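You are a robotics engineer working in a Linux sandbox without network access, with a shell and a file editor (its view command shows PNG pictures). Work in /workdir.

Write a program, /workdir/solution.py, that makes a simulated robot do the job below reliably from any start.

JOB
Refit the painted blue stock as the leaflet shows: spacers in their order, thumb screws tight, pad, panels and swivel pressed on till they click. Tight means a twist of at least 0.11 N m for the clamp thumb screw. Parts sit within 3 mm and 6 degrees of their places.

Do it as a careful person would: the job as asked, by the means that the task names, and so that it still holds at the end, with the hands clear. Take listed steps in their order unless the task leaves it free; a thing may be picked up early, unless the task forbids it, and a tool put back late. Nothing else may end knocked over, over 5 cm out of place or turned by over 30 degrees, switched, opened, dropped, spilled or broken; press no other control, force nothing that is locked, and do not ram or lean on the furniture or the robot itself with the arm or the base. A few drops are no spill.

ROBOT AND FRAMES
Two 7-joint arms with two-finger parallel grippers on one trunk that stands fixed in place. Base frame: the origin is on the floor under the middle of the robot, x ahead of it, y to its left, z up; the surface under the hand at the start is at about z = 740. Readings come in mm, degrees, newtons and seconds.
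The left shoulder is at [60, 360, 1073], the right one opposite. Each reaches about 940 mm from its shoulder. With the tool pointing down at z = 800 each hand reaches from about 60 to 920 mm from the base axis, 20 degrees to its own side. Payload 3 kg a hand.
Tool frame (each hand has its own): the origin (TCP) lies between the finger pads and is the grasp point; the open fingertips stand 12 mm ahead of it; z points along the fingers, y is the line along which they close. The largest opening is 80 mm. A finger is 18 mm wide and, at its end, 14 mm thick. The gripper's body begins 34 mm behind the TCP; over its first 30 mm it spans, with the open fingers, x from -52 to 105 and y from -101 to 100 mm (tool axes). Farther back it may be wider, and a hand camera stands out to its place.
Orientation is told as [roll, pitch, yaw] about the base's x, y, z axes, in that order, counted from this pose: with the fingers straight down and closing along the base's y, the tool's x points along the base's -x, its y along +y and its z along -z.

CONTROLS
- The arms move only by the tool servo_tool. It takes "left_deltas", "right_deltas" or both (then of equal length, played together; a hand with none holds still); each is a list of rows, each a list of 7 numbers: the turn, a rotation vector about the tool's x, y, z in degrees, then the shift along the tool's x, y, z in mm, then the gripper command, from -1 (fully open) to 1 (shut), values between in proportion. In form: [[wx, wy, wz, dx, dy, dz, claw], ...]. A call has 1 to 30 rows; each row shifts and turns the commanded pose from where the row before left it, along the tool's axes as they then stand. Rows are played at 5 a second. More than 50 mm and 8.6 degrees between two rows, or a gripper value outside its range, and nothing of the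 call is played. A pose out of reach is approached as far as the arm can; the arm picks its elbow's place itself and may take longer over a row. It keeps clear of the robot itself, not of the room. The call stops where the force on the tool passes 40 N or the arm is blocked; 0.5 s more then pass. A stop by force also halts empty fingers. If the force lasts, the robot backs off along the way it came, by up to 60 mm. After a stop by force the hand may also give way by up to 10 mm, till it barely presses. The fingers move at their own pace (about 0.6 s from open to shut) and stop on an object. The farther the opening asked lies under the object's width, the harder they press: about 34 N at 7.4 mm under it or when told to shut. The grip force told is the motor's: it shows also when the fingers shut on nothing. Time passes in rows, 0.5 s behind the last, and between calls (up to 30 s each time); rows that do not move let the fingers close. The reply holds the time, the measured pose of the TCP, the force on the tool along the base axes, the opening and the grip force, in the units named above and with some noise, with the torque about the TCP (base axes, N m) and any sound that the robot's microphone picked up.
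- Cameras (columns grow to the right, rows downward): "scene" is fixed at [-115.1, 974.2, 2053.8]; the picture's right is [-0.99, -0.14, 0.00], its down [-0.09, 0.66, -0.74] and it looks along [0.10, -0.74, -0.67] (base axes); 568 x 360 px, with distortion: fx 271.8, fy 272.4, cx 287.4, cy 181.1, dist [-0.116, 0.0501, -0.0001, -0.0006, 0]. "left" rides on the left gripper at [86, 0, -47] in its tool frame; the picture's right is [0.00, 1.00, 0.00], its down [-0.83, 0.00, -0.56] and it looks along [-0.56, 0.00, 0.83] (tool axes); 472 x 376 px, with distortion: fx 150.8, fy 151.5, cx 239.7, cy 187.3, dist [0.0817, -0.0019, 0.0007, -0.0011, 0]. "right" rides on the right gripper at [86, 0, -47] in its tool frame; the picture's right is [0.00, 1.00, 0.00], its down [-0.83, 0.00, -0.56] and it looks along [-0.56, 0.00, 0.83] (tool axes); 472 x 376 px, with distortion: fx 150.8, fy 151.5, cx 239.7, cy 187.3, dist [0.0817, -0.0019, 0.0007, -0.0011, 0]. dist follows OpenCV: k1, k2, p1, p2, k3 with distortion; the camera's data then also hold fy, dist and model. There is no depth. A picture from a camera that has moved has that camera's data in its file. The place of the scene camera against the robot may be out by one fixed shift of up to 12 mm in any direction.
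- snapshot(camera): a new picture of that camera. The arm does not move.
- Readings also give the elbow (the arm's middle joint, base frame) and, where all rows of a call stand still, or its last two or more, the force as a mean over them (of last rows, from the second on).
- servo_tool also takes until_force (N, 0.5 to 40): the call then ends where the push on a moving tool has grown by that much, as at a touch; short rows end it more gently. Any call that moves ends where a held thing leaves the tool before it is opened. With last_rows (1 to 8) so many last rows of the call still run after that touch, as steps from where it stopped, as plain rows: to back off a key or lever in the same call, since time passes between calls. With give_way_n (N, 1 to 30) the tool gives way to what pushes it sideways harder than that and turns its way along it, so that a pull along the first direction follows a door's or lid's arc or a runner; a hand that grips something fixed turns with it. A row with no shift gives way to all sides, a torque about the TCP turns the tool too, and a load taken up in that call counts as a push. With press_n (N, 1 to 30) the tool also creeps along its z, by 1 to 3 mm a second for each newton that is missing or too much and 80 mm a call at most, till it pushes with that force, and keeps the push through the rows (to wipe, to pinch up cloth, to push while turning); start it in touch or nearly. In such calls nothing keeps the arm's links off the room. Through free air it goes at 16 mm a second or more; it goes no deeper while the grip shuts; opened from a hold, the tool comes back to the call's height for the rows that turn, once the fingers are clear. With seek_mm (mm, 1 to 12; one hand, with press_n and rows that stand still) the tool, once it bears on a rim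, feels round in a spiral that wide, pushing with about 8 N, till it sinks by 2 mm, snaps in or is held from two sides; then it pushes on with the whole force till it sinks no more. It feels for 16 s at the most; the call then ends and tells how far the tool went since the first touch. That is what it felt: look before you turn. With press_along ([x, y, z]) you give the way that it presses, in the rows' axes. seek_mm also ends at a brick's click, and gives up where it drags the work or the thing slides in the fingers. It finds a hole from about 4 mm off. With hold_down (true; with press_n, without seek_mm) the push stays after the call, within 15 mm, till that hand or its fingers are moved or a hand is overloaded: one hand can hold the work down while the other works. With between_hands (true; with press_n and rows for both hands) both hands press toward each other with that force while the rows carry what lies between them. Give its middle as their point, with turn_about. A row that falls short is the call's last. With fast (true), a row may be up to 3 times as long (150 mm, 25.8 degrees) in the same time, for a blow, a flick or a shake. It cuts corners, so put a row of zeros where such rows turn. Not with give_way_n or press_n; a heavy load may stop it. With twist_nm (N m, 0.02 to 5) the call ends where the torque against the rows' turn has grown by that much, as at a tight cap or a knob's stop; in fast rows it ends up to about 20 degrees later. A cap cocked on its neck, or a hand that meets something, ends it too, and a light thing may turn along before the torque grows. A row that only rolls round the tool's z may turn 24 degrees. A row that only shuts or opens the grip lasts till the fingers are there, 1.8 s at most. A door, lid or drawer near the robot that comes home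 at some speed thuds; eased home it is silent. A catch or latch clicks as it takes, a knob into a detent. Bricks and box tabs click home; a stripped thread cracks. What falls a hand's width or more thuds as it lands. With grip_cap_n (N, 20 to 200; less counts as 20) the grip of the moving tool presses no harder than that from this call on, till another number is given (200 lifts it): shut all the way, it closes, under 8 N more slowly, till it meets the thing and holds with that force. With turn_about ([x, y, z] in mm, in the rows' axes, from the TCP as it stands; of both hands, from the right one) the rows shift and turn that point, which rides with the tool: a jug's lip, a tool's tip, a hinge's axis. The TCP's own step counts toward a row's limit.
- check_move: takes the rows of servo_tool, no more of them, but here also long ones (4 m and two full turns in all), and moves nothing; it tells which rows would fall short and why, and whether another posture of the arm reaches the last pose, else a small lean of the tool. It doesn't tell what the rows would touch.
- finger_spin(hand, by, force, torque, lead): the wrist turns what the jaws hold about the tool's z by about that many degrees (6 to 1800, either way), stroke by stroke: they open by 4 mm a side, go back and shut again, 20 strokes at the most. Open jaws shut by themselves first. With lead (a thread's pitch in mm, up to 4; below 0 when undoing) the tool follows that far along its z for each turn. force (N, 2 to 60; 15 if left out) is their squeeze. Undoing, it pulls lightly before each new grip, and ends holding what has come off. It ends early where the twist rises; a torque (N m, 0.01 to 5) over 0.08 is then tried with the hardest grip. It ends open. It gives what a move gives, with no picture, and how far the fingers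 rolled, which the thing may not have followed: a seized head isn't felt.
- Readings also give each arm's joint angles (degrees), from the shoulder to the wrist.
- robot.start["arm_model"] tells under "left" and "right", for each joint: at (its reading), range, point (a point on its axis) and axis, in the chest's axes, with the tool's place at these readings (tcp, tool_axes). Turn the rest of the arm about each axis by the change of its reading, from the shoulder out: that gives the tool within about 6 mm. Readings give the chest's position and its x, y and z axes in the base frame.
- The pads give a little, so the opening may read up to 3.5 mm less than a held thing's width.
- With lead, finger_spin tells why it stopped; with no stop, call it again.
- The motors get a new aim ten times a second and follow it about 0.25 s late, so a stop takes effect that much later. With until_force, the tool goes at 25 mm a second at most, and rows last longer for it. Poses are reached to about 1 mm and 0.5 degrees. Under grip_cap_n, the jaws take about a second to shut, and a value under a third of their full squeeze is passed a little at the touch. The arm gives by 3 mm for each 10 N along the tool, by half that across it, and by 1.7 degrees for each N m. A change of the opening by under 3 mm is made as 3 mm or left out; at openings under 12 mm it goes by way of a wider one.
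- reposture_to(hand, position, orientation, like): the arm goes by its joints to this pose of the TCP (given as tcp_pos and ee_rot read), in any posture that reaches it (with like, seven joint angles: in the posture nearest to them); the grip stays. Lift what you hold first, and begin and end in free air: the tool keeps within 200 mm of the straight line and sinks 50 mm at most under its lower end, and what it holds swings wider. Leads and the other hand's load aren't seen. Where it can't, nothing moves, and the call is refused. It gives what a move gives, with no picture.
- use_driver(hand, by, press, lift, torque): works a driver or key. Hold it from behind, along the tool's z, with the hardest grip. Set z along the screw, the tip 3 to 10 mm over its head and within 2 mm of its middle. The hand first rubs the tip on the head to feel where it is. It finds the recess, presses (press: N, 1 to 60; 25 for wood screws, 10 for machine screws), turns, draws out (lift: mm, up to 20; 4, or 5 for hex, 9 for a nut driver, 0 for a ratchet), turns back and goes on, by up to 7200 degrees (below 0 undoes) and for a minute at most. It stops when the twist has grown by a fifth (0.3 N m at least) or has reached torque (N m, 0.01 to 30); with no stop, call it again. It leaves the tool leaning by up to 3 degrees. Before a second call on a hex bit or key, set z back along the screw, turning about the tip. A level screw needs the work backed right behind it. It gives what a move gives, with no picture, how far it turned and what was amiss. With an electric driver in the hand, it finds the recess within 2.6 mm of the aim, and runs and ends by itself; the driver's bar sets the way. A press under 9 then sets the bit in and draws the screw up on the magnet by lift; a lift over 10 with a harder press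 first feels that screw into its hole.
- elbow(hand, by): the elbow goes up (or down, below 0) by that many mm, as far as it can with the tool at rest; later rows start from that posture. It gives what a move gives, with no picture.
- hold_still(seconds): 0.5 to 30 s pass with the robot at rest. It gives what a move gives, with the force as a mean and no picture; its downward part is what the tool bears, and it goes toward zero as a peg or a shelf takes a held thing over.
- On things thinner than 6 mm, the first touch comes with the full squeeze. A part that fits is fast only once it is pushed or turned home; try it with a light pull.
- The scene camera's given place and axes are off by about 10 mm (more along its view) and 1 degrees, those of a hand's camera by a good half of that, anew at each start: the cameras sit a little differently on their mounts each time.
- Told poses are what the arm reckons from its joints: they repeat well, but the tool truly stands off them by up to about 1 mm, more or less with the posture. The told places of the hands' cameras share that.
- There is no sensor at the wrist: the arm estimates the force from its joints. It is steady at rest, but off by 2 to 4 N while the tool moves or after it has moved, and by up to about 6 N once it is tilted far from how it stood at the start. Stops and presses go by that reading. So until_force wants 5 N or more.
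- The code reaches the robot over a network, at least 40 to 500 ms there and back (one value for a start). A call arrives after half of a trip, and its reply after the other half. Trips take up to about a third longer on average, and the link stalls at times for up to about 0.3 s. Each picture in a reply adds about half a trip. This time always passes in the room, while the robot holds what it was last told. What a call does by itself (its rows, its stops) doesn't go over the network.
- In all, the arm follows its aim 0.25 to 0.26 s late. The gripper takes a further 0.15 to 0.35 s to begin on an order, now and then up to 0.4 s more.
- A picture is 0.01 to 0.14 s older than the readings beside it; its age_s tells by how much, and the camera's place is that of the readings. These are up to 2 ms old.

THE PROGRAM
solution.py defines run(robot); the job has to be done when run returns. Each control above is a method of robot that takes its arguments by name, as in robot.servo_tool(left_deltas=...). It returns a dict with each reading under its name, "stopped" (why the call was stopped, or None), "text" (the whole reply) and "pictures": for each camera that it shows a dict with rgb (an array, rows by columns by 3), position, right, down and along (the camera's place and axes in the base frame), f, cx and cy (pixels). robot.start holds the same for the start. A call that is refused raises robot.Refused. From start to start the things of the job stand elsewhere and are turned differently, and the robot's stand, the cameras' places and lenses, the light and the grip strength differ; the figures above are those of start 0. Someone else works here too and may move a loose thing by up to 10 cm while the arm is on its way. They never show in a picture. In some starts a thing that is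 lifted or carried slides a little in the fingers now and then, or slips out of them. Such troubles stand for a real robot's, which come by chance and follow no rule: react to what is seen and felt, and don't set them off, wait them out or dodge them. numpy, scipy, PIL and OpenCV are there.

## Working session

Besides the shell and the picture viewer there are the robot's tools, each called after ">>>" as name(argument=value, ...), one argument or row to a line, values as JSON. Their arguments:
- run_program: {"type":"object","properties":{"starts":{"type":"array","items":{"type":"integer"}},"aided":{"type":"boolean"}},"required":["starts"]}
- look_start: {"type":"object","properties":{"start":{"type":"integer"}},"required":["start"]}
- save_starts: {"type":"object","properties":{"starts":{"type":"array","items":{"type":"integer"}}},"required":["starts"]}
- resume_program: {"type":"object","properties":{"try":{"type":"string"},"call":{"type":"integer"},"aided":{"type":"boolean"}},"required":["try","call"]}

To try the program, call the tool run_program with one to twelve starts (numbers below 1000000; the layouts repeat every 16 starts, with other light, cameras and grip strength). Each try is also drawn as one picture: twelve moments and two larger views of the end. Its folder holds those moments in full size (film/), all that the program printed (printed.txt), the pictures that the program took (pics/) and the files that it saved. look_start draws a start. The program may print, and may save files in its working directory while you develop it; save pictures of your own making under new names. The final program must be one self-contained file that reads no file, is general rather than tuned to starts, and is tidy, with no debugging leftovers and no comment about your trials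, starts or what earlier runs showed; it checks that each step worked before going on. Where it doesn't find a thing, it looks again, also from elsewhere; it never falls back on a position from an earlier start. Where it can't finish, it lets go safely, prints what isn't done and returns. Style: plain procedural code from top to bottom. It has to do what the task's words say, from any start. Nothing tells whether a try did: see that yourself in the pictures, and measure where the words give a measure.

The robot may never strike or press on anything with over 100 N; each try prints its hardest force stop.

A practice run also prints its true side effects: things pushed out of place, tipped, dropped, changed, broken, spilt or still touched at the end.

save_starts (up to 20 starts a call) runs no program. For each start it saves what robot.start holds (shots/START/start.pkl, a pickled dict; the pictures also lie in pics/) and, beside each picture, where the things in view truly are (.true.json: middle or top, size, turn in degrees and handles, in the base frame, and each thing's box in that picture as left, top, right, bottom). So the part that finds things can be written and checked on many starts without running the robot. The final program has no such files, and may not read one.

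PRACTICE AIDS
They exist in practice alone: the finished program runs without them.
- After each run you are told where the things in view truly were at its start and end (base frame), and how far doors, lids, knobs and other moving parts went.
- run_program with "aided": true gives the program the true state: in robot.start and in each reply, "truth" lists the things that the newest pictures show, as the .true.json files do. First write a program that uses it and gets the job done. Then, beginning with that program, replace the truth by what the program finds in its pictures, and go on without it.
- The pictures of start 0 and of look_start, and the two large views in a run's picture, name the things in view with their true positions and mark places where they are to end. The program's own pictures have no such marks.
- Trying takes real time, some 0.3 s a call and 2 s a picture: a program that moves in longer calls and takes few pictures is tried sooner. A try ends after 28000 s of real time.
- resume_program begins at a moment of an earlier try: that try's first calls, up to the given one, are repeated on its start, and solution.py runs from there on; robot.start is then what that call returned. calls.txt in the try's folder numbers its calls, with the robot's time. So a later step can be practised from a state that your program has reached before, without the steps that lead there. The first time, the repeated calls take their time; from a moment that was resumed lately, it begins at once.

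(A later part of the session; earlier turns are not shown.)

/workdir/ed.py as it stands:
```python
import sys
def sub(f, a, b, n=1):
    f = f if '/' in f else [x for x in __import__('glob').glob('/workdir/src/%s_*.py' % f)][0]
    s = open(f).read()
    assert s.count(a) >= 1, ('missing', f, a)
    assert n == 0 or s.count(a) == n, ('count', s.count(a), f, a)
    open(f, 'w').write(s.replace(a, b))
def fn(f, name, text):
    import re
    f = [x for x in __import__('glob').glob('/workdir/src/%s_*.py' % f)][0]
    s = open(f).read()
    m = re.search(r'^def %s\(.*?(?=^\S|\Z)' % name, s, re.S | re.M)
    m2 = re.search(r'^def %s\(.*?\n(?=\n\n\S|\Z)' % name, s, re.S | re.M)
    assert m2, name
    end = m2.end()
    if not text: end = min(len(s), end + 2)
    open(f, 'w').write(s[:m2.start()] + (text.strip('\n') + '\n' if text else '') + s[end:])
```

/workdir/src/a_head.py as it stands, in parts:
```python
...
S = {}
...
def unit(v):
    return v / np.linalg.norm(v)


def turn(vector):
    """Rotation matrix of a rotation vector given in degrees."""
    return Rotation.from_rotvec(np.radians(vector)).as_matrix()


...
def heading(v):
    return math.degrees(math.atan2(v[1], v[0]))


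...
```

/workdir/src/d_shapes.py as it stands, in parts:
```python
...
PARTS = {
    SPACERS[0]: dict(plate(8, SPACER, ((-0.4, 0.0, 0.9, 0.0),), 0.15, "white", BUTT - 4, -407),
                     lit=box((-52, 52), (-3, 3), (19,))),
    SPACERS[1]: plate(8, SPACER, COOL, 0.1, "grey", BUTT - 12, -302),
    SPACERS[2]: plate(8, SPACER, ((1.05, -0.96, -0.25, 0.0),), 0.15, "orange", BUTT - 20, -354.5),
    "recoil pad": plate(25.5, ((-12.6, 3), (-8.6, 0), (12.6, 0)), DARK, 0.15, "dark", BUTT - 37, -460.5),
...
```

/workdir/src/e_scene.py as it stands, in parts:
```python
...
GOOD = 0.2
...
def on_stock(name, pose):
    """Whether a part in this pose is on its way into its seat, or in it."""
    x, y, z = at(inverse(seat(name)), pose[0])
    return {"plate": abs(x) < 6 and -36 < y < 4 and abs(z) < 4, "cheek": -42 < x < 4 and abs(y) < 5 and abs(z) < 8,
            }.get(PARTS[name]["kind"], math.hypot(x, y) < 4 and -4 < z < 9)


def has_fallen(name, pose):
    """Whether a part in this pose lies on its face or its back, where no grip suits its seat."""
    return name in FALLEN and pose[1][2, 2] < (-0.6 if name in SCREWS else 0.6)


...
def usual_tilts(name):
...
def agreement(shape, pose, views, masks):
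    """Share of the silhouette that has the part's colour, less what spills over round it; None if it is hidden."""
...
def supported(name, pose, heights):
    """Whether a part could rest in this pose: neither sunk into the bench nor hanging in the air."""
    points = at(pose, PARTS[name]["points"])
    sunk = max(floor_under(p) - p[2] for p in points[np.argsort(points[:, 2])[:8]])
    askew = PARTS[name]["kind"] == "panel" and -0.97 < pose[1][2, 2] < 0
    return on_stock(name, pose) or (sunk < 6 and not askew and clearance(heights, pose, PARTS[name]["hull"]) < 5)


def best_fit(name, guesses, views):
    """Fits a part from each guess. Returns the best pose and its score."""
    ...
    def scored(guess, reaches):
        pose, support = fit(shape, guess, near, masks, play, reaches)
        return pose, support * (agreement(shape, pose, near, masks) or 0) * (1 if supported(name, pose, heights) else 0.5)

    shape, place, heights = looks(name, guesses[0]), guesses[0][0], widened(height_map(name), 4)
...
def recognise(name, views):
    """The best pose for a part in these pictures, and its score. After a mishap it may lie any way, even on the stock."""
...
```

```bash
cd /workdir && cat src/g_look* src/h_handle*
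```

```text
# ---------------------------------------------------------------- looking

STOCK_SIGHTS = ((0, 0, 0, 210), (60, 0, 0, 210), (0, 0, -25, 200), (0, -25, 0, 170), (-60, 0, 15, 190),
                (-120, 0, 0, 210), (-180, 0, -45, 210))
STATIONS = {"left": ((-130, 80, 15), (20, 130, 0), (20, 330, 0), (-130, 310, 15)),
            "right": ((-130, -140, 15), (20, -300, 0), (-130, -400, 15))}
STATION_SHIFTS = ((0, 0, 0), (-30, 60, -35), (25, -60, -35))
CLOSE_PLACES = ((-15, 55, 125), (-70, 0, 125), (-15, -55, 125))
BIG_FIRST = ("cheek rest", "recoil pad", *SPACERS, "carbon panel", "rubber panel", *SCREWS, "swivel")


def camera_pose(hand, place, R):
    """Tool pose with the camera at this place, or as much higher as is safe."""
    pose = (place - R @ CAMERA, R)
    return raised(pose, free_height(hand, [pose], 80))


def look(hand, pose):
    """A list with the picture from this tool pose; it is empty where the arm does not reach."""
    if strain(hand, pose) == math.inf or not reachable(hand, [pose]):
        return []
    travel(hand, *pose, 80)
    shift(hand, 0.0, rest=1)
    return [snap(hand)]


def close_views(hand, centre):
    """Pictures of a point from three sides, with the hand turned the way that lets it come nearest."""
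    def cost(poses):
        return sum(min(strain(hand, pose), 60) + (pose[0][2] - centre[2]) / 4 for pose in poses)

    choices = [[camera_pose(hand, centre + turn(yaw * Z) @ place, upright(yaw, 0, pitch)) for place in CLOSE_PLACES]
               for yaw, pitch in ((0, 0), (0, -12), (50, 0), (-50, 0), (95, 0), (-95, 0))]
    poses = min(choices, key=cost)
    nearest_first = sorted((poses, poses[::-1]), key=lambda order: np.linalg.norm(order[0][0] - tool(hand)[0]))[0]
    views = [view for pose in nearest_first for view in look(hand, pose)]
    if len(views) < 2:
        raise Trouble("the %s hand cannot get a close look" % hand)
    return views


def place_bench(stock):
    S["stock"] = stock
    S["bench"] = stock[0] * vec(1, 1, 0), turn(heading(stock[1][:, 0]) * Z)
    S["leaflet"], S["leaflet score"] = bench(vec(125, -50, 0)), 0.3


def find_stock():
    start = S["robot"].start["pictures"]
    views = [view_of(start[hand], hand, tool=tool(hand), jaws=opening(hand)) for hand in HANDS if hand in start]
    for hand, y in (("left", 150), ("right", -150), ("left", 350), ("right", -350), (None, None)):
        pose, score = spot_stock(views)
        if score > 0.5:
            return place_bench(pose)
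        if hand:
            move(other(hand), vec(450, -500 * SIDE[hand], 1100), upright())
            move(hand, vec(520, y, 1100), upright(), rest=1)
            views = [snap(hand)]
    raise Trouble("the stock is nowhere to be seen")


def calibrate(hand):
    """Finds how the hand's camera sits on its mount, and the stock with it, from all round the stock."""
    take_over(hand)
    for attempt in range(3):
        target = at(S["stock"], vec(0, -52 + (40 - 15 * attempt) * SIDE[hand], 19))
        views = []
        for yaw, roll, pitch, far in STOCK_SIGHTS:
            turns = [upright(SIDE[hand] * yaw, SIDE[hand] * roll, share * pitch) for share in (1, 0.7)]
            poses = [camera_pose(hand, target - far * R @ SIGHT, R) for R in turns]
            views += look(hand, poses[0] if strain(hand, poses[0]) < math.inf else poses[1])
        S["mount"][hand], S["white"][hand] = np.zeros(6), board_colour(views)
        rough = spot_stock(views[:1])[0] or S["stock"]
        pose, support = fit(STOCK, rough, views, [covered(view) for view in views], vec(5, 5, 2, 0.5, 0.5, 2),
                            (10, 8, 6, 4, 2.5, 1.5, 1.5, 1.5), mount_play=5)
        if support > 0.6:
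            return place_bench(pose)
    raise Trouble("the %s camera could not be checked against the stock" % hand)


def loose():
    return [name for name in BIG_FIRST if name in S["poses"] and name not in S["done"]]


def shows(view, name):
    """Whether a picture shows most of a part's place from well above."""
    pose = S["poses"][name]
    sight = eye(view)[0] - pose[0]
    uv = project(view, at(pose, PARTS[name]["pieces"][0]))
    return np.linalg.norm(sight) < 1.5 * sight[2] and np.mean(sample(masks_for(name, pose, [view])[0], uv, 1) == 0) > 0.6


def forget_missing(views, names):
    """Forgets the places of parts that these pictures show to be gone. Returns whether there were any."""
    gone = []
    for name in names:
        pose, near = S["poses"][name], [view for view in views if shows(view, name)]
        if near and name != "swivel" and not on_stock(name, pose):
            share = agreement(looks(name, pose), pose, near, masks_for(name, pose, near))
            if share is not None and share < 0.08:
                gone.append(name)
    for name in gone:
        del S["poses"][name]
    return bool(gone)


def survey():
    """Looks over the whole bench for the leaflet and for the parts that are not where they were."""
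    views, aside = [], STATION_SHIFTS[S["surveys"] % len(STATION_SHIFTS)]
    S["surveys"] += 1
    S["stale"] = False
    for hand in sorted(HANDS, key=lambda hand: abs(tool(hand)[0][1])):
        take_over(hand)
        for x, y, pitch in STATIONS[hand]:
            views += look(hand, camera_pose(hand, bench(vec(x, y, 985) + aside)[0], upright(0, 0, pitch)))
    leaflet, score = spot_leaflet(views)
    if score > S["leaflet score"]:
        S["leaflet"], S["leaflet score"] = leaflet, score
    forget_missing(views, loose())
    for name in BIG_FIRST:
        if name not in S["poses"]:
            pose, score = recognise(name, views)
            if score > GOOD / 2:
                S["poses"][name] = pose


def refit_stock(views):
    """Updates the stock's pose; the parts on it ride along."""
    masks = [covered(view, standing()[1:]) for view in views]
    pose, support = fit(STOCK, S["stock"], views, masks, vec(3, 3, 1, 0.3, 0.3, 2), (7, 5, 3, 2, 1.5, 1.5))
    if support < 0.5:
        raise Trouble("the stock is not where it was")
    for name, part in S["poses"].items():
        if on_stock(name, part):
            S["poses"][name] = chain(pose, chain(inverse(S["stock"]), part))
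    S["stock"] = pose


def look_at_seat(hand, name):
    views = close_views(hand, at(S["stock"], vec(0, np.clip(PARTS[name]["seat"][1], -150, 60), 25)))
    refit_stock(views)
    return views


def measure(name, views):
    """Refines a part's pose from close pictures. Returns whether it was there."""
    known = S["poses"][name]
    guesses = [known]
    if not (on_stock(name, known) or has_fallen(name, known)) and PARTS[name]["kind"] in ("screw", "panel", "cheek"):
        level = turn((heading(known[1][:, 0]) if PARTS[name]["kind"] != "screw" else 0) * Z)
        slides = (0, -14, 14, -28, 28) if name == "cheek rest" else (0,)
        guesses += [(known[0] + slide * level[:, 1], level @ tilt) for tilt in usual_tilts(name) for slide in slides]
    pose, score = best_fit(name, guesses, views)
    if name in S["upset"] or (score < 2 * GOOD and len(guesses) > 1):
        pose, score = max((pose, score), recognise(name, views), key=lambda result: result[1])
    if score < GOOD:
        del S["poses"][name]
        return False
    if PARTS[name]["kind"] == "screw" and abs(pose[1][2, 2]) < 0.9:
        across = unit(np.cross(pose[1][:, 2], Z))
        pose = pose[0], np.c_[np.cross(across, pose[1][:, 2]), across, pose[1][:, 2]]
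    S["poses"][name] = pose
    return True


def locate(hand, name):
    """Measures a part from close by, following it where it lies a little way off."""
    for _ in range(3):
        expected = S["poses"][name][0]
        try:
            views = close_views(hand, expected)
        except Trouble:
            del S["poses"][name]
            raise
        if not measure(name, views):
            pose, score = recognise(name, views)
            if score < GOOD / 2:
                break
            S["poses"][name] = pose
        elif np.linalg.norm(S["poses"][name][0] - expected) < 25:
            return
    S["poses"].pop(name, None)
    raise Trouble("the %s is not where it was" % name)


def look_in_hand(hand):
    """Refines the pose of the held part between the fingers, where it may have slid."""
    check_grip(hand)
    name, held = S["held"][hand][:2]
    if PARTS[name]["kind"] == "plate":
        return
    view = snap(hand)
    view.update(told=chain(inverse(view["tool"]), view["told"]), tool=(np.zeros(3), np.eye(3)))
    roll = 5 if PARTS[name]["kind"] == "panel" else 0.7
    fits = [fit(PARTS[name], (held[0] + slide * Z, held[1]), [view], [covered(view)], vec(0.6, 0.5, 2.5, roll, 2.5, 1),
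                (4, 2.5, 1.5, 1.5)) for slide in (0, 3.5, 7)]
    pose, support = max(fits, key=lambda result: result[1] - 0.01 * np.linalg.norm(result[0][0] - held[0]))
    if support > 0.35:
        S["held"][hand][1] = pose


# ---------------------------------------------------------------- handling parts

def hand_for(name):
    """The hand that reaches both the part and its seat the more easily."""
    if PARTS[name]["kind"] == "plate":
        return "right"
    places = [(S["poses"][name][0] + 20 * Z, DOWN), (seat(name)[0] + 20 * Z, DOWN)]
    return min(HANDS, key=lambda hand: max(np.linalg.norm(from_shoulder(hand, place)) for place in places)
               - 60 * (hand == ("right" if name == "cheek rest" else "left")))


def approach(hand, name, p, R, jaws):
    """Lowers the fingers beside a loose part, after a last look whether it is still there.

    The pose counts as a failure until the caller strikes it off.
    """
    S["failures"].append((p, R))
    travel(hand, p, R, jaws)
    if forget_missing([snap(hand)], [name]):
        raise Trouble("the %s has been moved" % name)
    settle(hand, p, R, guard=9, step=5)
    if np.linalg.norm(tool(hand)[0] - p) > 2.5:
        raise Trouble("the fingers did not get down beside the %s" % name)


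def pick(hand, name, grasp):
    approach(hand, name, *chain(S["poses"][name], grasp["pose"]), grasp["jaws"])
    width = grip(hand, 0)
    if abs(width - grasp["width"]) > 3.5:
        grip(hand, grasp["jaws"])
        raise Trouble("the %s was not gripped well" % name)
    S["failures"].pop()
    S["held"][hand] = [name, inverse(grasp["pose"]), width, S["poses"].pop(name)]
    if shift(hand, 12 * Z, step=4):
        check_grip(hand)
        raise Trouble("the %s did not come up" % name)


def holding_pose(hand, pose):
    """Where the tool has to be for the held part to be in this pose."""
    return chain(pose, inverse(S["held"][hand][1]))


def let_go(hand, spread=12.0, aside=0 * Z):
    name, held, width = S["held"].pop(hand)[:3]
    S["poses"][name] = chain(tool(hand), held)
    S["jaws"][hand] = width + spread
    shift(hand, 0.0, rest=4)
    if aside.any():
        shift(hand, aside)
    shift(hand, 25 * Z, step=8)


def touch_down(hand, pose):
    """Brings the held part down until it bears on what it is to lie on in this pose."""
    travel(hand, *holding_pose(hand, pose))
    look_in_hand(hand)
    p, R = holding_pose(hand, pose)
    if settle(hand, p + 15 * Z, R, guard=9, step=5):
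        check_grip(hand)
        raise Trouble("something is in the way of the %s" % S["held"][hand][0])
    feel(hand, -21 * Z)
    check_grip(hand)


def rearrange(hand, name, away=0.0):
    """Carries a part to a free place from which it can go straight to its seat, or else nudges it so that it can
    be gripped. Returns whether either could be done."""
    stroke = levelling_stroke(hand, name)
    plan = None if stroke else relocation(hand, name, away)
    if plan:
        carry(hand, name, *plan)
        return True
    stroke = stroke or pushing_stroke(hand, name)
    if stroke:
        nudge(hand, name, *stroke)
    return bool(stroke)


def nudge(hand, name, start, by, after):
    approach(hand, name, *start, 0)
    S["failures"].pop()
    short = np.linalg.norm(by) - feel(hand, by, 7, 4)
    S["poses"][name] = after[0] - short * unit(by) * vec(1, 1, 0), after[1]
    shift(hand, -4 * unit(by) if by[2] == 0 else 4 * Z, step=2)
    shift(hand, 30 * Z, step=10)


def set_aside(name, away=0.0):
    hand = hand_for(name)
    take_over(hand)
    locate(hand, name)
    if not rearrange(hand, name, away):
        raise Trouble("there is no way to move the %s" % name)


def carry(hand, name, grasp, place):
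    pick(hand, name, grasp)
    touch_down(hand, place)
    let_go(hand)


def clear_zones(name):
    """Moves other parts, the small ones first, out of the zones where the hands have yet to work."""
    for stray in loose()[::-1] * 3:
        pose = S["poses"][stray]
        points = on_bench(at(pose, PARTS[stray]["hull"]))[:, :2]
        inside = [((points > zone.min(0)[:2]) & (points < zone.max(0)[:2])).all(1).any() for zone in zones_to_keep(stray)]
        if stray != name and not on_stock(stray, pose) and any(inside):
            set_aside(stray)


def fetch(hand, name):
    """Takes up a part in a grip that suits its seat; where there is none, it or its neighbour is moved first."""
    for _ in range(8):
        locate(hand, name)
        grasp = direct_grasp(hand, name)
        if grasp:
            return pick(hand, name, grasp)
        if not rearrange(hand, name):
            strays = [(np.linalg.norm(S["poses"][stray][0] - S["poses"][name][0]), stray)
                      for stray in loose() if stray != name and "home" not in PARTS[stray]]
            distance, stray = min(strays, default=(math.inf, None))
            if distance > 140:
                break
            set_aside(stray, 120.0)
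            take_over(hand)
    raise Trouble("the %s cannot be gripped for its seat" % name)


def withdraw():
    """After a mishap: lays back what is still held and takes the hands up."""
    for hand in HANDS:
        take_pose_as_aim(hand)
        if hand in S["held"] and abs(opening(hand) - S["held"][hand][2]) > 3:
            name, held, _, origin = S["held"].pop(hand)
            p, R = chain(tool(hand), held)
            S["poses"][name] = origin if np.linalg.norm((p - origin[0])[:2]) < 30 else (vec(p[0], p[1], origin[0][2]), R)
        if hand in S["held"]:
            try:
                touch_down(hand, S["held"][hand][3])
            except Trouble:
                feel(hand, -70 * Z, step=3)
            let_go(hand)
        shift(hand, max(0.0, 865 - tool(hand)[0][2]) * Z, step=10)
```

```bash
cd /workdir && cat src/i_seat* src/j_run*
```

```text
# ---------------------------------------------------------------- seating parts

RISE = 13.6
FINGER_EDGE = vec(-9, 0, 12.5)
SPOTS = box(np.arange(-6, 6.1, 0.25), np.arange(-6, 6.1, 0.25), (0,))[:, :2]
LATTICE = sorted((1.5 * vec(a + b / 2, b * 0.866) for a in range(-2, 3) for b in range(-2, 3)), key=np.linalg.norm)[:13]


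def on_the_stock(x, y, z):
    return chain(S["stock"], (vec(x, y, z), np.eye(3)))


def likeliest_spot(tried):
    """Where the holes most likely are, from the offsets and depths tried: on their bevelled rims a part sinks a little."""
    odds = np.exp(-(SPOTS ** 2).sum(1) / 8)
    for a, b, depth in tried:
        apart = np.linalg.norm(SPOTS - (a, b), axis=1)
        sunk = max(0, depth - np.percentile([entry[2] for entry in tried[-10:]], 25))
        on_rim, on_flat = (np.exp(-3 * (sunk - expected) ** 2) for expected in (np.maximum(1.9 - 1.2 * apart, 0), 0))
        odds *= np.clip((apart - 0.3) / 0.7, 0.05, 1) * (on_rim + 0.4 * on_flat + 0.02)
    return SPOTS[odds.argmax()]


def hop(hand, mouth, way, depth, limit):
    """Tries the held part at offsets round the tool pose at its holes' mouths, until it slips in."""
    first = S["stock"][1] @ (Y if abs(way @ S["stock"][1][:, 0]) > 0.7 else X)
    axes, tried = np.array([first, np.cross(way, first), way]), []
    for _ in range(40):
        start = mouth[0] + vec(*likeliest_spot(tried), -3.5) @ axes
        if settle(hand, start, mouth[1], guard=9, step=5) or np.linalg.norm(tool(hand)[0] - start) > 2.5:
            check_grip(hand)
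            break
        feel(hand, (3.5 + depth) * way, limit)
        check_grip(hand)
        tried.append(axes @ (tool(hand)[0] - mouth[0]))
        if tried[-1][2] > 3.2:
            return
        move(hand, start, step=3)
    S["failures"].append(mouth)
    raise Trouble("the %s did not find its holes" % S["held"][hand][0])


def level(hand, pose):
    """Stands the held part on the board under this pose, which sets it level and shows its height in the fingers."""
    stand = pose[0] - RISE * Z, pose[1]
    touch_down(hand, stand)
    press(hand, -Z, 12)
    now = chain(tool(hand), S["held"][hand][1])
    levelled = turn(heading(now[1][:, 0]) * Z)
    p = tool(hand)[0] + levelled @ now[1].T @ (now[0] - tool(hand)[0])
    S["held"][hand][1] = chain(inverse(tool(hand)), (vec(p[0], p[1], stand[0][2]), levelled))
    S["held"][hand][3] = stand
    move(hand, tool(hand)[0], step=2)


def slide_in(hand, mouth, way, depth, back):
    """Slides the held part level onto its rods or into its holes, as far as the fingers allow, and lets go."""
    level(hand, (mouth[0] - 6 * way, mouth[1]))
    hop(hand, holding_pose(hand, mouth), way, 8, 5.5)
    feel(hand, depth * way, 7, 2.5)
    shift(hand, -back * way)
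    let_go(hand, 5.2, min(0, back - 2.7) * way)


def bring_spacer(hand, name):
    fetch(hand, name)
    slide_in(hand, on_the_stock(ROD_MIDDLE, ROD_TIPS - 4, 0), S["stock"][1][:, 1], 22, 0.5)


def bring_cheek_rest(hand, name):
    fetch(hand, name)
    slide_in(hand, on_the_stock(COMB - 63.3, PARTS[name]["seat"][1], 0), S["stock"][1][:, 0], 35, 4.0)


def bring_pad(hand, name):
    """The rods stand out less than a finger is thick, so both hands carry the pad onto them by its ends."""
    for _ in range(5):
        mouth = on_the_stock(ROD_MIDDLE, ROD_TIPS - 13, 0)
        x, y, _ = at(inverse(mouth), S["poses"][name][0])
        if abs(x) < 6 and y > -14 and np.linalg.norm(angle_of(mouth[1].T @ S["poses"][name][1])) < 12:
            pinch_on(name, mouth)
            take_over(hand)
        else:
            fetch(hand, name)
            level(hand, (mouth[0] - 8 * mouth[1][:, 1], mouth[1]))
            let_go(hand, 8.0)
        locate(hand, name)
        if on_stock(name, S["poses"][name]):
            return
    raise Trouble("the pad did not find the rods")


def pinch(pad):
    """Presses the shut fingers of both hands against the ends of the pad."""
    square = S["stock"][1]
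    across = square[:, 0]
    turns = square @ upright(0, 0, -12), square @ turn(25 * X) @ upright(0, 0, 4)
    ends = at(pad, [(-67.5, -2, -0.5), (67.5, -2, 2.5)]) - [turns[0] @ FINGER_EDGE, turns[1] @ vec(9, 0, 7)]
    take_over("right")
    lower("right", ends[1] + 4 * across, turns[1], 0)
    lower("left", ends[0] - 4 * across, turns[0], 0)
    for _ in range(5):
        misses = ends - both_places()
        shift_both(*(np.outer((2.9, -2.9), across) + 1.2 * (misses - np.outer(misses @ across, across))), 1.0)


def creep_both(way, limit, count, together):
    """Steps on with both hands until they feel a touch: either of them, or each for itself."""
    resting = both_forces() @ way
    for _ in range(count):
        free = both_forces() @ way > resting - limit
        if not (free.all() if together else free.any()):
            break
        shift_both(*np.outer(free, 1.5 * way), 1.0)


def pinch_on(name, mouth):
    across, way, _ = mouth[1].T
    stand = mouth[0] - 8 * way - RISE * Z
    pinch(S["poses"][name])
    ends = at(S["poses"][name], [-67.5 * X, 67.5 * X])
    settle_both(both_places() + np.outer((stand - ends) @ way, way), across)
    creep_both(-Z, 2.5, 14, False)
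    grips = both_places() - stand
    grips -= across * ((grips @ across).mean() + 0.4)
    for a, b in LATTICE:
        settle_both(grips + mouth[0] - 3 * way + a * across + b * Z, across)
        creep_both(way, 4.0, 10, True)
        depths = (both_places() - grips - mouth[0]) @ way
        if depths.min() > 6:
            break
        grips += way * np.clip(depths.min() - 1, 0, 1.5)
        shift_both(-6 * way, -6 * way)
    else:
        settle_both(grips + stand + RISE * Z, across)
        settle_both(grips + stand, across)
    S["poses"][name] = (both_places() - grips).mean(0), mouth[1]
    shift_both(-16 * across - 2 * way, 16 * across - 2 * way, 2.0)
    for hand in HANDS:
        take_pose_as_aim(hand)
        shift(hand, 70 * Z - 10 * SIDE[hand] * across, step=15)


def drop_in(hand, name):
    """Puts a screw, a panel or the swivel into its holes in the top of the stock."""
    fetch(hand, name)
    maps, depth = margin_maps(name), 14.0 if PARTS[name]["kind"] == "screw" else 8.0
    for _ in range(2):
        grip_pose, points = inverse(S["held"][hand][1]), hand_points(opening(hand), opening(hand) + 12)
        ways = [pose for _, pose in deliveries(maps, hand, name, grip_pose, points) if reachable(hand, [pose])][:1]
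        if not ways:
            raise Trouble("the %s sits too askew in the fingers" % name)
        goal = chain(ways[0], S["held"][hand][1])
        travel(hand, *ways[0])
        shift(hand, 0.0, rest=1)
        look_in_hand(hand)
        if np.linalg.norm(angle_of(holding_pose(hand, goal)[1] @ ways[0][1].T)) < 4:
            break
    p, R = holding_pose(hand, goal)
    hop(hand, (p + depth * Z, R), -Z, 10, 7.0)
    if name == "swivel":
        click_home(hand, name, -Z, (12, 18, 24, 30))
        move(hand, tool(hand)[0], step=2)
    let_go(hand)


def click_home(hand, name, way, forces):
    """Presses ever harder until the part clicks; the last push goes on to where the arm stops by itself."""
    for newtons in forces:
        if not S["clicks"]:
            press(hand, way, newtons)
    if not S["clicks"]:
        move(hand, S["command"][hand][0] + 4 * way, step=0.5, rest=3)
    if S["clicks"]:
        S["fast"].add(name)


def easy_turn(hand, p):
    """An upright tool rotation at this place that leaves the wrist in the middle of its range."""
    return upright(heading(from_shoulder(hand, (p, DOWN))) + SIDE[hand] * np.mean(WRIST_RANGE))


def reach_behind(hand, point, way):
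    """Sets the edge of the fingers a little behind a point that is to be pushed along way."""
    R = turn(10 * np.cross(way, Z)) @ upright(heading(way))
    lower(hand, point - 8 * way - R @ FINGER_EDGE, R, 0)


def back_out(hand, way):
    move(hand, tool(hand)[0] - 10 * way, step=4)
    shift(hand, 50 * Z, step=15)


def push_plate(hand, name):
    way = S["stock"][1][:, 1]
    gap = (seat(name)[0] - S["poses"][name][0]) @ way
    reach_behind(hand, seat(name)[0] - (gap + PARTS[name]["thickness"] / 2 + 3) * way, way)
    feel(hand, (gap + 20) * way, 8, 2.5)
    if name in SPACERS:
        return back_out(hand, way)
    lower("left", at(S["stock"], vec(-6, 17.5, 38.5)), upright(), 0)
    feel("left", -12 * Z)
    press("left", -Z, 25, hold_down=True)
    click_home(hand, name, way, (16, 24, 30))
    back_out(hand, way)
    take_pose_as_aim("left")
    shift("left", 50 * Z, step=15)
    park("left")


def push_cheek_rest(hand, name):
    """Pushes with sloping fingers under its back, which lift it over the stock's supports, and notes where it ends."""
    way, heel = S["stock"][1][:, 0], at(seat(name), vec(-12.3, 0, -11.5))
    short = (seat(name)[0] - S["poses"][name][0]) @ way
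    R = turn(30 * np.cross(way, Z)) @ upright(heading(-way))
    lower(hand, heel - (short + 12) * way - R @ vec(9, 0, 3), R, 60)
    for rise in (0, 3, -3, 4):
        shift(hand, rise * Z + min(rise, 0) * way, step=1.0)
        feel(hand, (short + 20) * way, 7, 2.5)
        short = ((heel - tool(hand)[0]) @ R[:, 0] - 9) / (way @ R[:, 0])
        if short < 3:
            break
    S["poses"][name] = seat(name)[0] - short * way, S["stock"][1]
    move(hand, tool(hand)[0] - 6 * way, step=3)
    back_out(hand, way)


def press_on_top(hand, name):
    top = at(seat(name), vec(0, 0, PARTS[name]["points"][:, 2].max() + 12.5))
    lower(hand, top + 11 * Z, easy_turn(hand, top), 0)
    feel(hand, -16 * Z, 6)
    click_home(hand, name, -Z, (14, 22, 26, 30))
    move(hand, top + 20 * Z, step=5)


def tighten(hand, name):
    p = seat(name)[0] + 8.5 * Z
    R = easy_turn(hand, p)
    lower(hand, p, R, 42)
    for _ in range(7):
        stopped = call("finger_spin", hand=hand, by=720, lead=1.0, force=15, torque=0.2)["stopped"]
        take_pose_as_aim(hand)
        if stopped:
            break
        settle(hand, p, R)
    if stopped and "torque" in stopped:
        S["fast"].add(name)
    shift(hand, 30 * Z, step=10)


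# ---------------------------------------------------------------- the job

ORDER = (*SPACERS, "recoil pad", "cheek rest", *SCREWS, "rubber panel", "carbon panel", "swivel")


def bring(hand, name):
    kind = PARTS[name]["kind"]
    if name == "recoil pad":
        bring_pad(hand, name)
    else:
        {"plate": bring_spacer, "cheek": bring_cheek_rest}.get(kind, drop_in)(hand, name)


def drive_home(hand, name):
    kind = PARTS[name]["kind"]
    if name not in S["fast"]:
        {"plate": push_plate, "cheek": push_cheek_rest, "screw": tighten}.get(kind, press_on_top)(hand, name)


def is_home(hand, name):
    """Looks whether a part sits in its seat; those that click or tighten must have done so.

    The blue cheek rest does not stand out against the blue stock, so it counts where it was felt.
    """
    felt = S["poses"][name]
    views = look_at_seat(hand, name)
    S["poses"][name] = felt if name == "cheek rest" else seat(name)
    if name != "cheek rest" and not measure(name, views):
        raise Trouble("the %s is not in its seat" % name)
    miss = np.abs(at(inverse(seat(name)), S["poses"][name][0])).max()
    return miss < 2.5 if name in (*SPACERS, "cheek rest") else miss < 4 and name in S["fast"]


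def refit(name):
    """Tries to bring one part home. Returns whether it is."""
    S["clicks"] = 0
    surveyed = S["stale"] or name not in S["poses"]
    if surveyed:
        survey()
    if name not in S["poses"]:
        raise Trouble("the %s is nowhere to be seen" % name)
    begun = on_stock(name, S["poses"][name])
    if not begun and PARTS[name]["kind"] in ("plate", "cheek"):
        clear_zones(name)
    hand = hand_for(name)
    take_over(hand)
    views = look_at_seat(hand, name)
    if not surveyed and forget_missing(views, loose()):
        raise Trouble("a part has been moved")
    if not begun:
        bring(hand, name)
    drive_home(hand, name)
    return is_home(hand, name)


def prepare():
    find_stock()
    for hand in HANDS[::-1]:
        calibrate(hand)
    for name, shape in PARTS.items():
        if "home" in shape:
            S["poses"][name] = bench(vec(*shape["home"]), turn(90 * Z * (name == "swivel")))
    return True


def secure_screws():
    """Takes thumb screws off the very edge of the board, from which the least jolt would roll them."""
    if S["stale"]:
        survey()
    for name in sorted((name for name in SCREWS if name in S["poses"]), key=lambda name: S["poses"][name][0][0]):
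        if S["poses"][name][0][2] > BOARD + 7 and from_the_edge(S["poses"][name][0]) < 12:
            hand = hand_for(name)
            take_over(hand)
            locate(hand, name)
            plan = relocation(hand, name, 0.0)
            if plan:
                carry(hand, name, *plan)
    return True


def stand_clear():
    park("right")
    travel("left", bench(vec(10, -30, 1000))[0], upright(), 80)
    return True


def persist(job, *arguments, tries=6):
    """Runs a step until it reports success, clearing up after each mishap. Returns whether it did."""
    for _ in range(tries):
        try:
            if job(*arguments):
                return True
        except Exception as trouble:
            print("trying again:", trouble)
            withdraw()
            S["stale"] = "slipped" not in str(trouble)
    return False


def run(robot):
    S.update(robot=robot, reply=robot.start, clicks=0, command={}, aim={}, jaws={}, held={}, poses={}, done=set(), fast=set(),
             surveys=0, failures=[], stale=True, mount={hand: np.zeros(6) for hand in HANDS}, white={hand: vec(136, 125, 110) for hand in HANDS})
    for hand in HANDS:
        S["jaws"][hand] = 80
        take_pose_as_aim(hand)
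    if persist(prepare, tries=3):
        persist(secure_screws, tries=3)
        for name in ORDER:
            if not persist(refit, name):
                break
            S["done"].add(name)
        persist(stand_clear, tries=2)
    left = [name for name in ORDER if name not in S["done"]]
    print("not done: " + ", ".join(left) if left else "done")
```

```bash
cd /workdir && for f in dev/base.py dev/reg2.py dev/fall1.py dev/smoke.py dev/exp_meet.py dev/exp_tip.py dev/exp_drop.py; do echo "#### $f"; cat $f; done; ls runs | tail -30; ls runs/064_start47 | head -50
```

```text
#### dev/base.py
import pickle, glob, sys, time
from PIL import Image, ImageDraw
for f in sorted(glob.glob('/workdir/src/[a-j]_*.py')):
    exec(compile(open(f).read(), f, 'exec'))
np.set_printoptions(suppress=True, precision=2, linewidth=200)
RUNS = {int(d.split('start')[-1]): d for d in sorted(glob.glob('/workdir/runs/03[34]_start*'))}
def lv(f):
    p = pickle.load(open(f, 'rb'))
    return view_of(p, p['hand'], tool=p['tool'], jaws=p['w'], truth=p['truth'], raw=p['rgb'], name=f.split('/')[-1][:-4])
def lvs(s, pat): return [lv(f) for f in sorted(glob.glob(RUNS[s] + '/' + pat + '.pkl'))]
def tr(v, name):
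    t = v['truth'] or []
    if isinstance(t, dict): t = t['things']
    return [x for x in t if name in x['name']]
def fresh():
    S['mount'] = {c: np.zeros(6) for c in ('left', 'right', 'scene')}; S['white'] = {c: vec(136, 125, 110) for c in ('left', 'right', 'scene')}
fresh()
def overlay(v, things, scale=3, crop=None, mask=None, g=0.7):
    im = Image.fromarray((255 * (v['raw'] / 255.) ** g).astype(np.uint8)); im = im.resize((im.width * scale, im.height * scale), Image.BICUBIC)
    d = ImageDraw.Draw(im); m = covered(v) if mask is None else mask; alluv = []
    for shape, pose in things:
        p, uv, n = contour(v, shape, pose, m)
        alluv += list(uv)
        for (u, w) in (uv + 0.5) * scale - 0.5: d.rectangle([u - .5, w - .5, u + .5, w + .5], fill=(255, 255, 0))
    if crop:
        c = ((np.min(alluv, 0) + np.max(alluv, 0)) / 2 if alluv else vec(236, 188)) * scale
        im = im.crop((int(c[0] - crop[0] / 2), int(c[1] - crop[1] / 2), int(c[0] + crop[0] / 2), int(c[1] + crop[1] / 2)))
    return im
def sheet(ims, cols, out='/workdir/v/a.png', labels=None):
    w, h = max(i.width for i in ims), max(i.height for i in ims)
    W = Image.new('RGB', (w * cols, h * ((len(ims) + cols - 1) // cols)))
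    for i, im in enumerate(ims):
        W.paste(im, (i % cols * w, i // cols * h))
        if labels: ImageDraw.Draw(W).text((i % cols * w + 3, i // cols * h + 3), str(labels[i]), fill=(0, 255, 0))
    W.save(out)
def flat(vs, o, u, w, a0, a1, b0, b1, res=0.25, grid=10, g=0.6, mode='median'):
    o, u, w = map(np.array, (o, u, w))
    a, b = np.meshgrid(np.arange(a0, a1, res), np.arange(b0, b1, res)); P = o + a[..., None] * u + b[..., None] * w
    ims = []
    for v in vs:
        uv = project(v, P).astype(np.float32)
        im = cv2.remap(v['raw'], uv, None, cv2.INTER_CUBIC).astype(float); im[sample(covered(v), uv, 1) > 0] = np.nan; ims.append(im)
    return ims
def gridim(im, a0, a1, b0, b1, res, grid=10, g=0.6):
    im = Image.fromarray((255 * (np.nan_to_num(im).clip(0, 255) / 255.) ** g).astype(np.uint8)); d = ImageDraw.Draw(im)
    A = range(-(-a0 // grid) * grid, a1 + 1, grid)
    for b in range(-(-b0 // grid) * grid, b1 + 1, grid):
        d.text((0, (b - b0) / res - 5), str(b), fill=(255, 255, 0))
        for a in A:
            x, y = (a - a0) / res, (b - b0) / res; d.line([x - 1, y, x + 1, y], fill=(255, 0, 0)); d.line([x, y - 1, x, y + 1], fill=(255, 0, 0))
    for a in A: d.text(((a - a0) / res - 8, 0), str(a), fill=(255, 255, 0))
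    return im

CAL = pickle.load(open('/workdir/dev/cal2.pkl', 'rb'))[1]
def setup(s):
    fresh()
    for h in HANDS: S['mount'][h] = CAL[s, h][0]
    S['stock'] = CAL[s, 'left'][1]
    S['bench'] = (S['stock'][0] * vec(1, 1, 0), turn(heading(S['stock'][1][:, 0]) * Z))
    for h in HANDS: S['white'][h] = board_colour(lvs(s, 'over_%s*' % h))
    S['poses'] = {n: bench(p['home'], turn(90 * Z) if n == 'swivel' else np.eye(3)) for n, p in PARTS.items() if 'home' in p}

def rundir(s): return sorted(glob.glob('/workdir/runs/*_start%s' % s))[-1]
def load(f):
    S.update(failures=[], surveys=0, upset=set())
    d = pickle.load(open(f, 'rb')); S.update(d['S'])
    for v in d['views']: v['raw'] = v['rgb']; v['rgb'] = v['rgb'].astype(np.float32)
    return d
def fingers_on(im, v, scale):
    m = cv2.resize(covered(v), None, fx=scale, fy=scale, interpolation=cv2.INTER_NEAREST); e = m - cv2.erode(m, np.ones((3, 3), np.uint8))
    a = np.array(im); a[e > 0] = (255, 0, 0); return Image.fromarray(a)
#### dev/reg2.py
exec(open('/workdir/dev/base.py').read())
import collections; stat=collections.defaultdict(list)
for f in sorted(glob.glob('/workdir/runs/%s_start*/fit*.pkl'%sys.argv[1])):
    d=load(f); name=d['name']
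    if name not in FALLEN or d['result'][1]<0.2 or (name=='cheek rest' and '41' in f): continue
    S['upset']={name}; S['poses'][name]=d['result'][0]; views=d['views']
    ok=measure(name,views); pose=S['poses'].get(name)
    bad = (not ok) or has_fallen(name,pose) or np.linalg.norm(pose[0]-d['result'][0][0])>3
    fall=max([best_fit(name,g,views)[1] for g in candidates(name,views,True,False)],default=0)
    stat[name.split()[-1]+name[:3]].append(fall/d['result'][1])
    if bad: print(f[14:-4],name,'old %.2f'%d['result'][1],on_bench(d['result'][0][0]),'tilt %.0f'%np.degrees(np.arccos(d['result'][0][1][2,2])),'->',ok and (on_bench(pose[0]),'%.0f'%np.degrees(np.arccos(pose[1][2,2])),'%.2f'%fall),flush=True)
for k,v in stat.items(): print(k,len(v),np.sort(v)[-5:])
#### dev/fall1.py
exec(open('/workdir/dev/base.py').read())
KEY = {'white spacer': 'white butt', 'cheek rest': 'cheek','carbon panel': 'carbon','swivel': 'swivel'}
for f in ['064_start47/fallen_white','064_start47/fallen_swivel','064_start47/fallen_carbon']+['060_start41/fit%03d'%n for n in (98,101,104,118,132,146,160)]:
    d=load('/workdir/runs/%s.pkl'%f); name=d['name']; views=d['views']; t0=time.time(); S['upset']={name}
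    t=[x for x in d['truth'] if KEY[name] in x['name']][0]; P=PARTS[name]['points']
    pose,s=recognise(name,views)
    print(name,'%.2f'%s,'err',at(pose,(P.min(0)+P.max(0))/2)-t['centre'],'tilt %.0f'%np.degrees(np.arccos(pose[1][2,2])),t['tilt'],'%.0f s'%(time.time()-t0))
#### dev/smoke.py
exec(open('/workdir/dev/base.py').read())
reachable=lambda h,p: True
for f in sys.argv[1:]:
    d=load('/workdir/runs/%s.pkl'%f); views=d['views']
    t=time.time()
    print(f,'missing',forget_missing(views,loose()), [n for n in ORDER if n not in S['poses']])
    S['leaflet']=spot_leaflet(views)[0]
    for name in BIG_FIRST:
        if name not in S['poses']:
            pose,score=recognise(name,views); print('  ',name,'%.2f'%score,pose and on_bench(pose[0]))
            if score>GOOD/2: S['poses'][name]=pose
    print('   again',forget_missing(views,loose()),[[shows(v,n) for v in views].count(True) for n in loose()], '%.0f s'%(time.time()-t))
#### dev/exp_meet.py
def EXP():
    park('left'); park('right')
    c = vec(520, 0, 960)
    tests = [('V45 gap70', (c + 35 * X, upright(0, -45, 0)), (c - 35 * X, upright(0, 45, 0)), 20, 38),
             ('V45 gap65 splay15', (c + 32 * X, upright(0, -45, 0) @ turn(15 * Y).T), (c - 32 * X, upright(0, 45, 0) @ turn(15 * Y)), 20, 38),
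             ('V60 crossed', (c + 10 * Y + 6 * Z, upright(-90, -60, 0)), (c - 10 * Y + 6 * Z, upright(0, 60, 0)), 26, 10),
             ('V80 crossed', (c + 10 * Y, upright(-90, -80, 0)), (c - 10 * Y, upright(0, 80, 0)), 40, 12)]
    for label, L, Rr, jl, jr in tests:
        from scipy.spatial import cKDTree
        d = cKDTree(at(L, hand_points(jl))).query(at(Rr, hand_points(jr)))[0].min()
        log(label, 'model gap %.1f' % d, [wrist_bend(h, p) for h, p in zip(HANDS, (L, Rr))])
        try:
            for hand, (p, R), j in (('right', Rr, jr), ('left', L, jl)):
                log(hand, 'reachable', reachable(hand, [(p - 60 * R[:, 2], R), (p, R)]))
                travel(hand, p - 60 * R[:, 2], R, j)
                st = settle(hand, p, R, guard=9, step=5)
                log(hand, st, 'miss', tool(hand)[0] - p, angle_of(R.T @ tool(hand)[1]), force(hand), S['reply'][hand + '_joint angles'], S['reply']['stopped'])
            snap('left'); snap('right')
        except Trouble as e: log('trouble', e)
        for hand in HANDS:
            take_pose_as_aim(hand); shift(hand, -70 * tool(hand)[1][:, 2], step=10)
        park('left'); park('right')
#### dev/exp_tip.py
def tip(name, tilts, xy, fall):
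    global STEEPEST
    hand = hand_for(name); take_over(hand); locate(hand, name)
    maps, pose = margin_maps(name), S['poses'][name]
    first = ranked(maps, hand, pose, grasps(name)); plans = []
    STEEPEST = 80
    for cost, g in first[::max(1, len(first) // 150)]:
        for yaw, tilt in itertools.product(range(0, 360, 45), tilts):
            R = turn(yaw * Z) @ turn(vec(*tilt)); pl = bench(vec(*xy, BOARD + fall - (PARTS[name]['points'] @ R.T)[:, 2].min()), R)
            plans.append((cost / 3 + awkwardness(maps, hand, chain(pl, g['pose']), g['points']), g, pl))
    STEEPEST = 54
    for c, g, pl in sorted([p for p in plans if p[0] < math.inf], key=lambda p: p[0])[:10]:
        if reachable(hand, [chain(pose, g['pose']), chain(pl, g['pose'])]): break
    else: return log('no plan', name)
    pick(hand, name, g); lower(hand, *holding_pose(hand, pl)); let_go(hand, 30)
    travel(hand, pl[0] + 100 * Z, upright(), 80); spy(hand, KEY[name])
    t = true_of(KEY[name], pl[0]); S['poses'][name] = (np.array(t['centre']), pl[1])
    views = close_views(hand, np.array(t['centre']))
    pickle.dump(dict(name=name, views=[slim(v) for v in views], S=state(), truth=DBG['truth']), open('fallen_%s.pkl' % name.split()[0], 'wb'))
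    pickle.dump(state(), open('state%04d.pkl' % DBG['calls'], 'wb')); log('TIPPED', name)
def EXP():
    for job in JOBS:
        try: tip(*job)
        except Trouble as e: log('trouble', e); withdraw()
#### dev/exp_drop.py
def EXP():
    rng = np.random.default_rng(int(S['reply']['time_s']))
    spots = {SPACERS[0]: (-130, -470), SPACERS[1]: (-130, -400), SPACERS[2]: (-130, -330), 'recoil pad': (-130, -250), 'swivel': (40, -420), SCREWS[0]: (-130, 60), SCREWS[1]: (-110, 130), 'rubber panel': (0, 220), 'carbon panel': (20, -240)}
    for name in ('carbon panel', 'rubber panel', SCREWS[0], SCREWS[1], SPACERS[0], SPACERS[1], SPACERS[2], 'swivel'):
        try:
            hand = hand_for(name); take_over(hand); locate(hand, name)
            g = direct_grasp(hand, name)
            if not g: log('no grasp', name); continue
            pick(hand, name, g)
            if name in SPACERS: p, R = holding_pose(hand, bench(vec(0, -230 - 22 * SPACERS.index(name), 780)))
            else: p, R = chain(bench(vec(*spots[name], 770), S['bench'][1].T @ chain(S['aim'][hand], S['held'][hand][1])[1] if name not in SCREWS else np.eye(3)), g['pose'])
            if name in SCREWS: R = g['delivery'][1]
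            travel(hand, p - 50 * Y, R)
            a = S['command'][hand]; w = opening(hand)
            rows = rows_between(hand, a, (a[0] + 100 * Y, a[1]), 25)
            S['jaws'][hand] = w + 3
            for r in rows: r[6] = row(hand)[6]
            call('servo_tool', **{hand + '_deltas': rows + [row(hand)] * 3}); take_pose_as_aim(hand)
            held = S['held'].pop(hand)
            log('DROPPED', name, 'from', on_bench(chain(a, held[1])[0]))
            move(hand, tool(hand)[0] + 70 * Z - 20 * X, upright(lean_and_yaw(tool(hand)[1])[1]), 80, rest=3); spy(hand, KEY[name])
            t = true_of(KEY[name], tool(hand)[0])
            if t: S['poses'][name] = (np.array(t['centre']), chain(a, held[1])[1])
            pickle.dump(state(), open('state%04d.pkl' % DBG['calls'], 'wb'))
        except Trouble as e:
            log('trouble', e); withdraw()
053_start16
053_start17
053_start18
053_start19
053_start20
053_start26
054_start17
055_start17
056_start17
057_start21
057_start22
057_start23
057_start24
057_start25
057_start27
057_start33
057_start35
058_start22
059_start25
060_start38
060_start40
060_start41
060_start44
060_start45
060_start46
060_start47
061_start47
062_start46
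063_start47
064_start47
calls.txt
fallen_carbon.pkl
fallen_swivel.pkl
fallen_white.pkl
film
film.png
fit001.pkl
fit008.pkl
fit011.pkl
fit018.pkl
fit021.pkl
log.txt
pics
printed.txt
solution.py
state0129.pkl
state0185.pkl
state0238.pkl
```

```bash
cd /workdir && python3 - <<'E'
from ed import *
# --- recognition: a fallen pose must fit clearly better
sub('e', '''        return pose, support * (agreement(shape, pose, near, masks) or 0) * (1 if supported(name, pose, heights) else 0.5)
''', '''        odds = (1 if supported(name, pose, heights) else 0.5) * (0.75 if has_fallen(name, pose) else 1)
        return pose, odds * support * (agreement(shape, pose, near, masks) or 0)
''')
sub('e', '''math.hypot(x, y) < 4 and -4 < z < 9)''', '''math.hypot(x, y) < 4 and -4 < z < 9 and pose[1][2, 2] > 0.9)''')
fn('g', 'measure', '''
def measure(name, views):
    """Refines a part's pose from close pictures. Returns whether it was there."""
    known = S["poses"][name]
    guesses = [known]
    if not (on_stock(name, known) or has_fallen(name, known)) and PARTS[name]["kind"] in ("screw", "panel", "cheek"):
        level = turn((heading(known[1][:, 0]) if PARTS[name]["kind"] != "screw" else 0) * Z)
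        slides = (0, -14, 14, -28, 28) if name == "cheek rest" else (0,)
        guesses += [(known[0] + slide * level[:, 1], level @ tilt) for tilt in usual_tilts(name) for slide in slides]
    pose, score = best_fit(name, guesses, views)
    if name in S["upset"] or (score < 2 * GOOD and len(guesses) > 1):
        pose, score = max((pose, score), recognise(name, views), key=lambda result: result[1])
    if score < GOOD:
        del S["poses"][name]
        return False
    if PARTS[name]["kind"] == "screw" and abs(pose[1][2, 2]) < 0.9:
        across = unit(np.cross(pose[1][:, 2], Z))
        pose = pose[0], np.c_[np.cross(across, pose[1][:, 2]), across, pose[1][:, 2]]
    S["poses"][name] = pose
    return True
''')
E
(timeout 570 python3 dev/reg2.py 060 > /tmp/r1.txt 2>&1 &) ; python3 dev/fall1.py; sleep 200; cat /tmp/r1.txt
```

```text
white spacer 0.51 err [0.06 0.24 0.06] tilt 90 180 1 s
swivel 0.25 err [-0.65  0.24 -0.16] tilt 72 72 8 s
carbon panel 0.59 err [-0.4  -0.59  2.19] tilt 179 180 2 s
cheek rest 0.49 err [ 0.6   0.8  -0.19] tilt 121 122 2 s
cheek rest 0.43 err [ 1.94  1.04 -0.62] tilt 121 122 2 s
cheek rest 0.45 err [ 1.81  0.88 -1.11] tilt 121 122 2 s
cheek rest 0.44 err [ 1.45  0.78 -0.9 ] tilt 121 122 2 s
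cheek rest 0.43 err [ 1.35  1.25 -0.96] tilt 121 122 2 s
cheek rest 0.41 err [ 1.56  1.25 -0.35] tilt 122 122 2 s
cheek rest 0.46 err [ 1.81  1.57 -1.12] tilt 121 122 2 s
```

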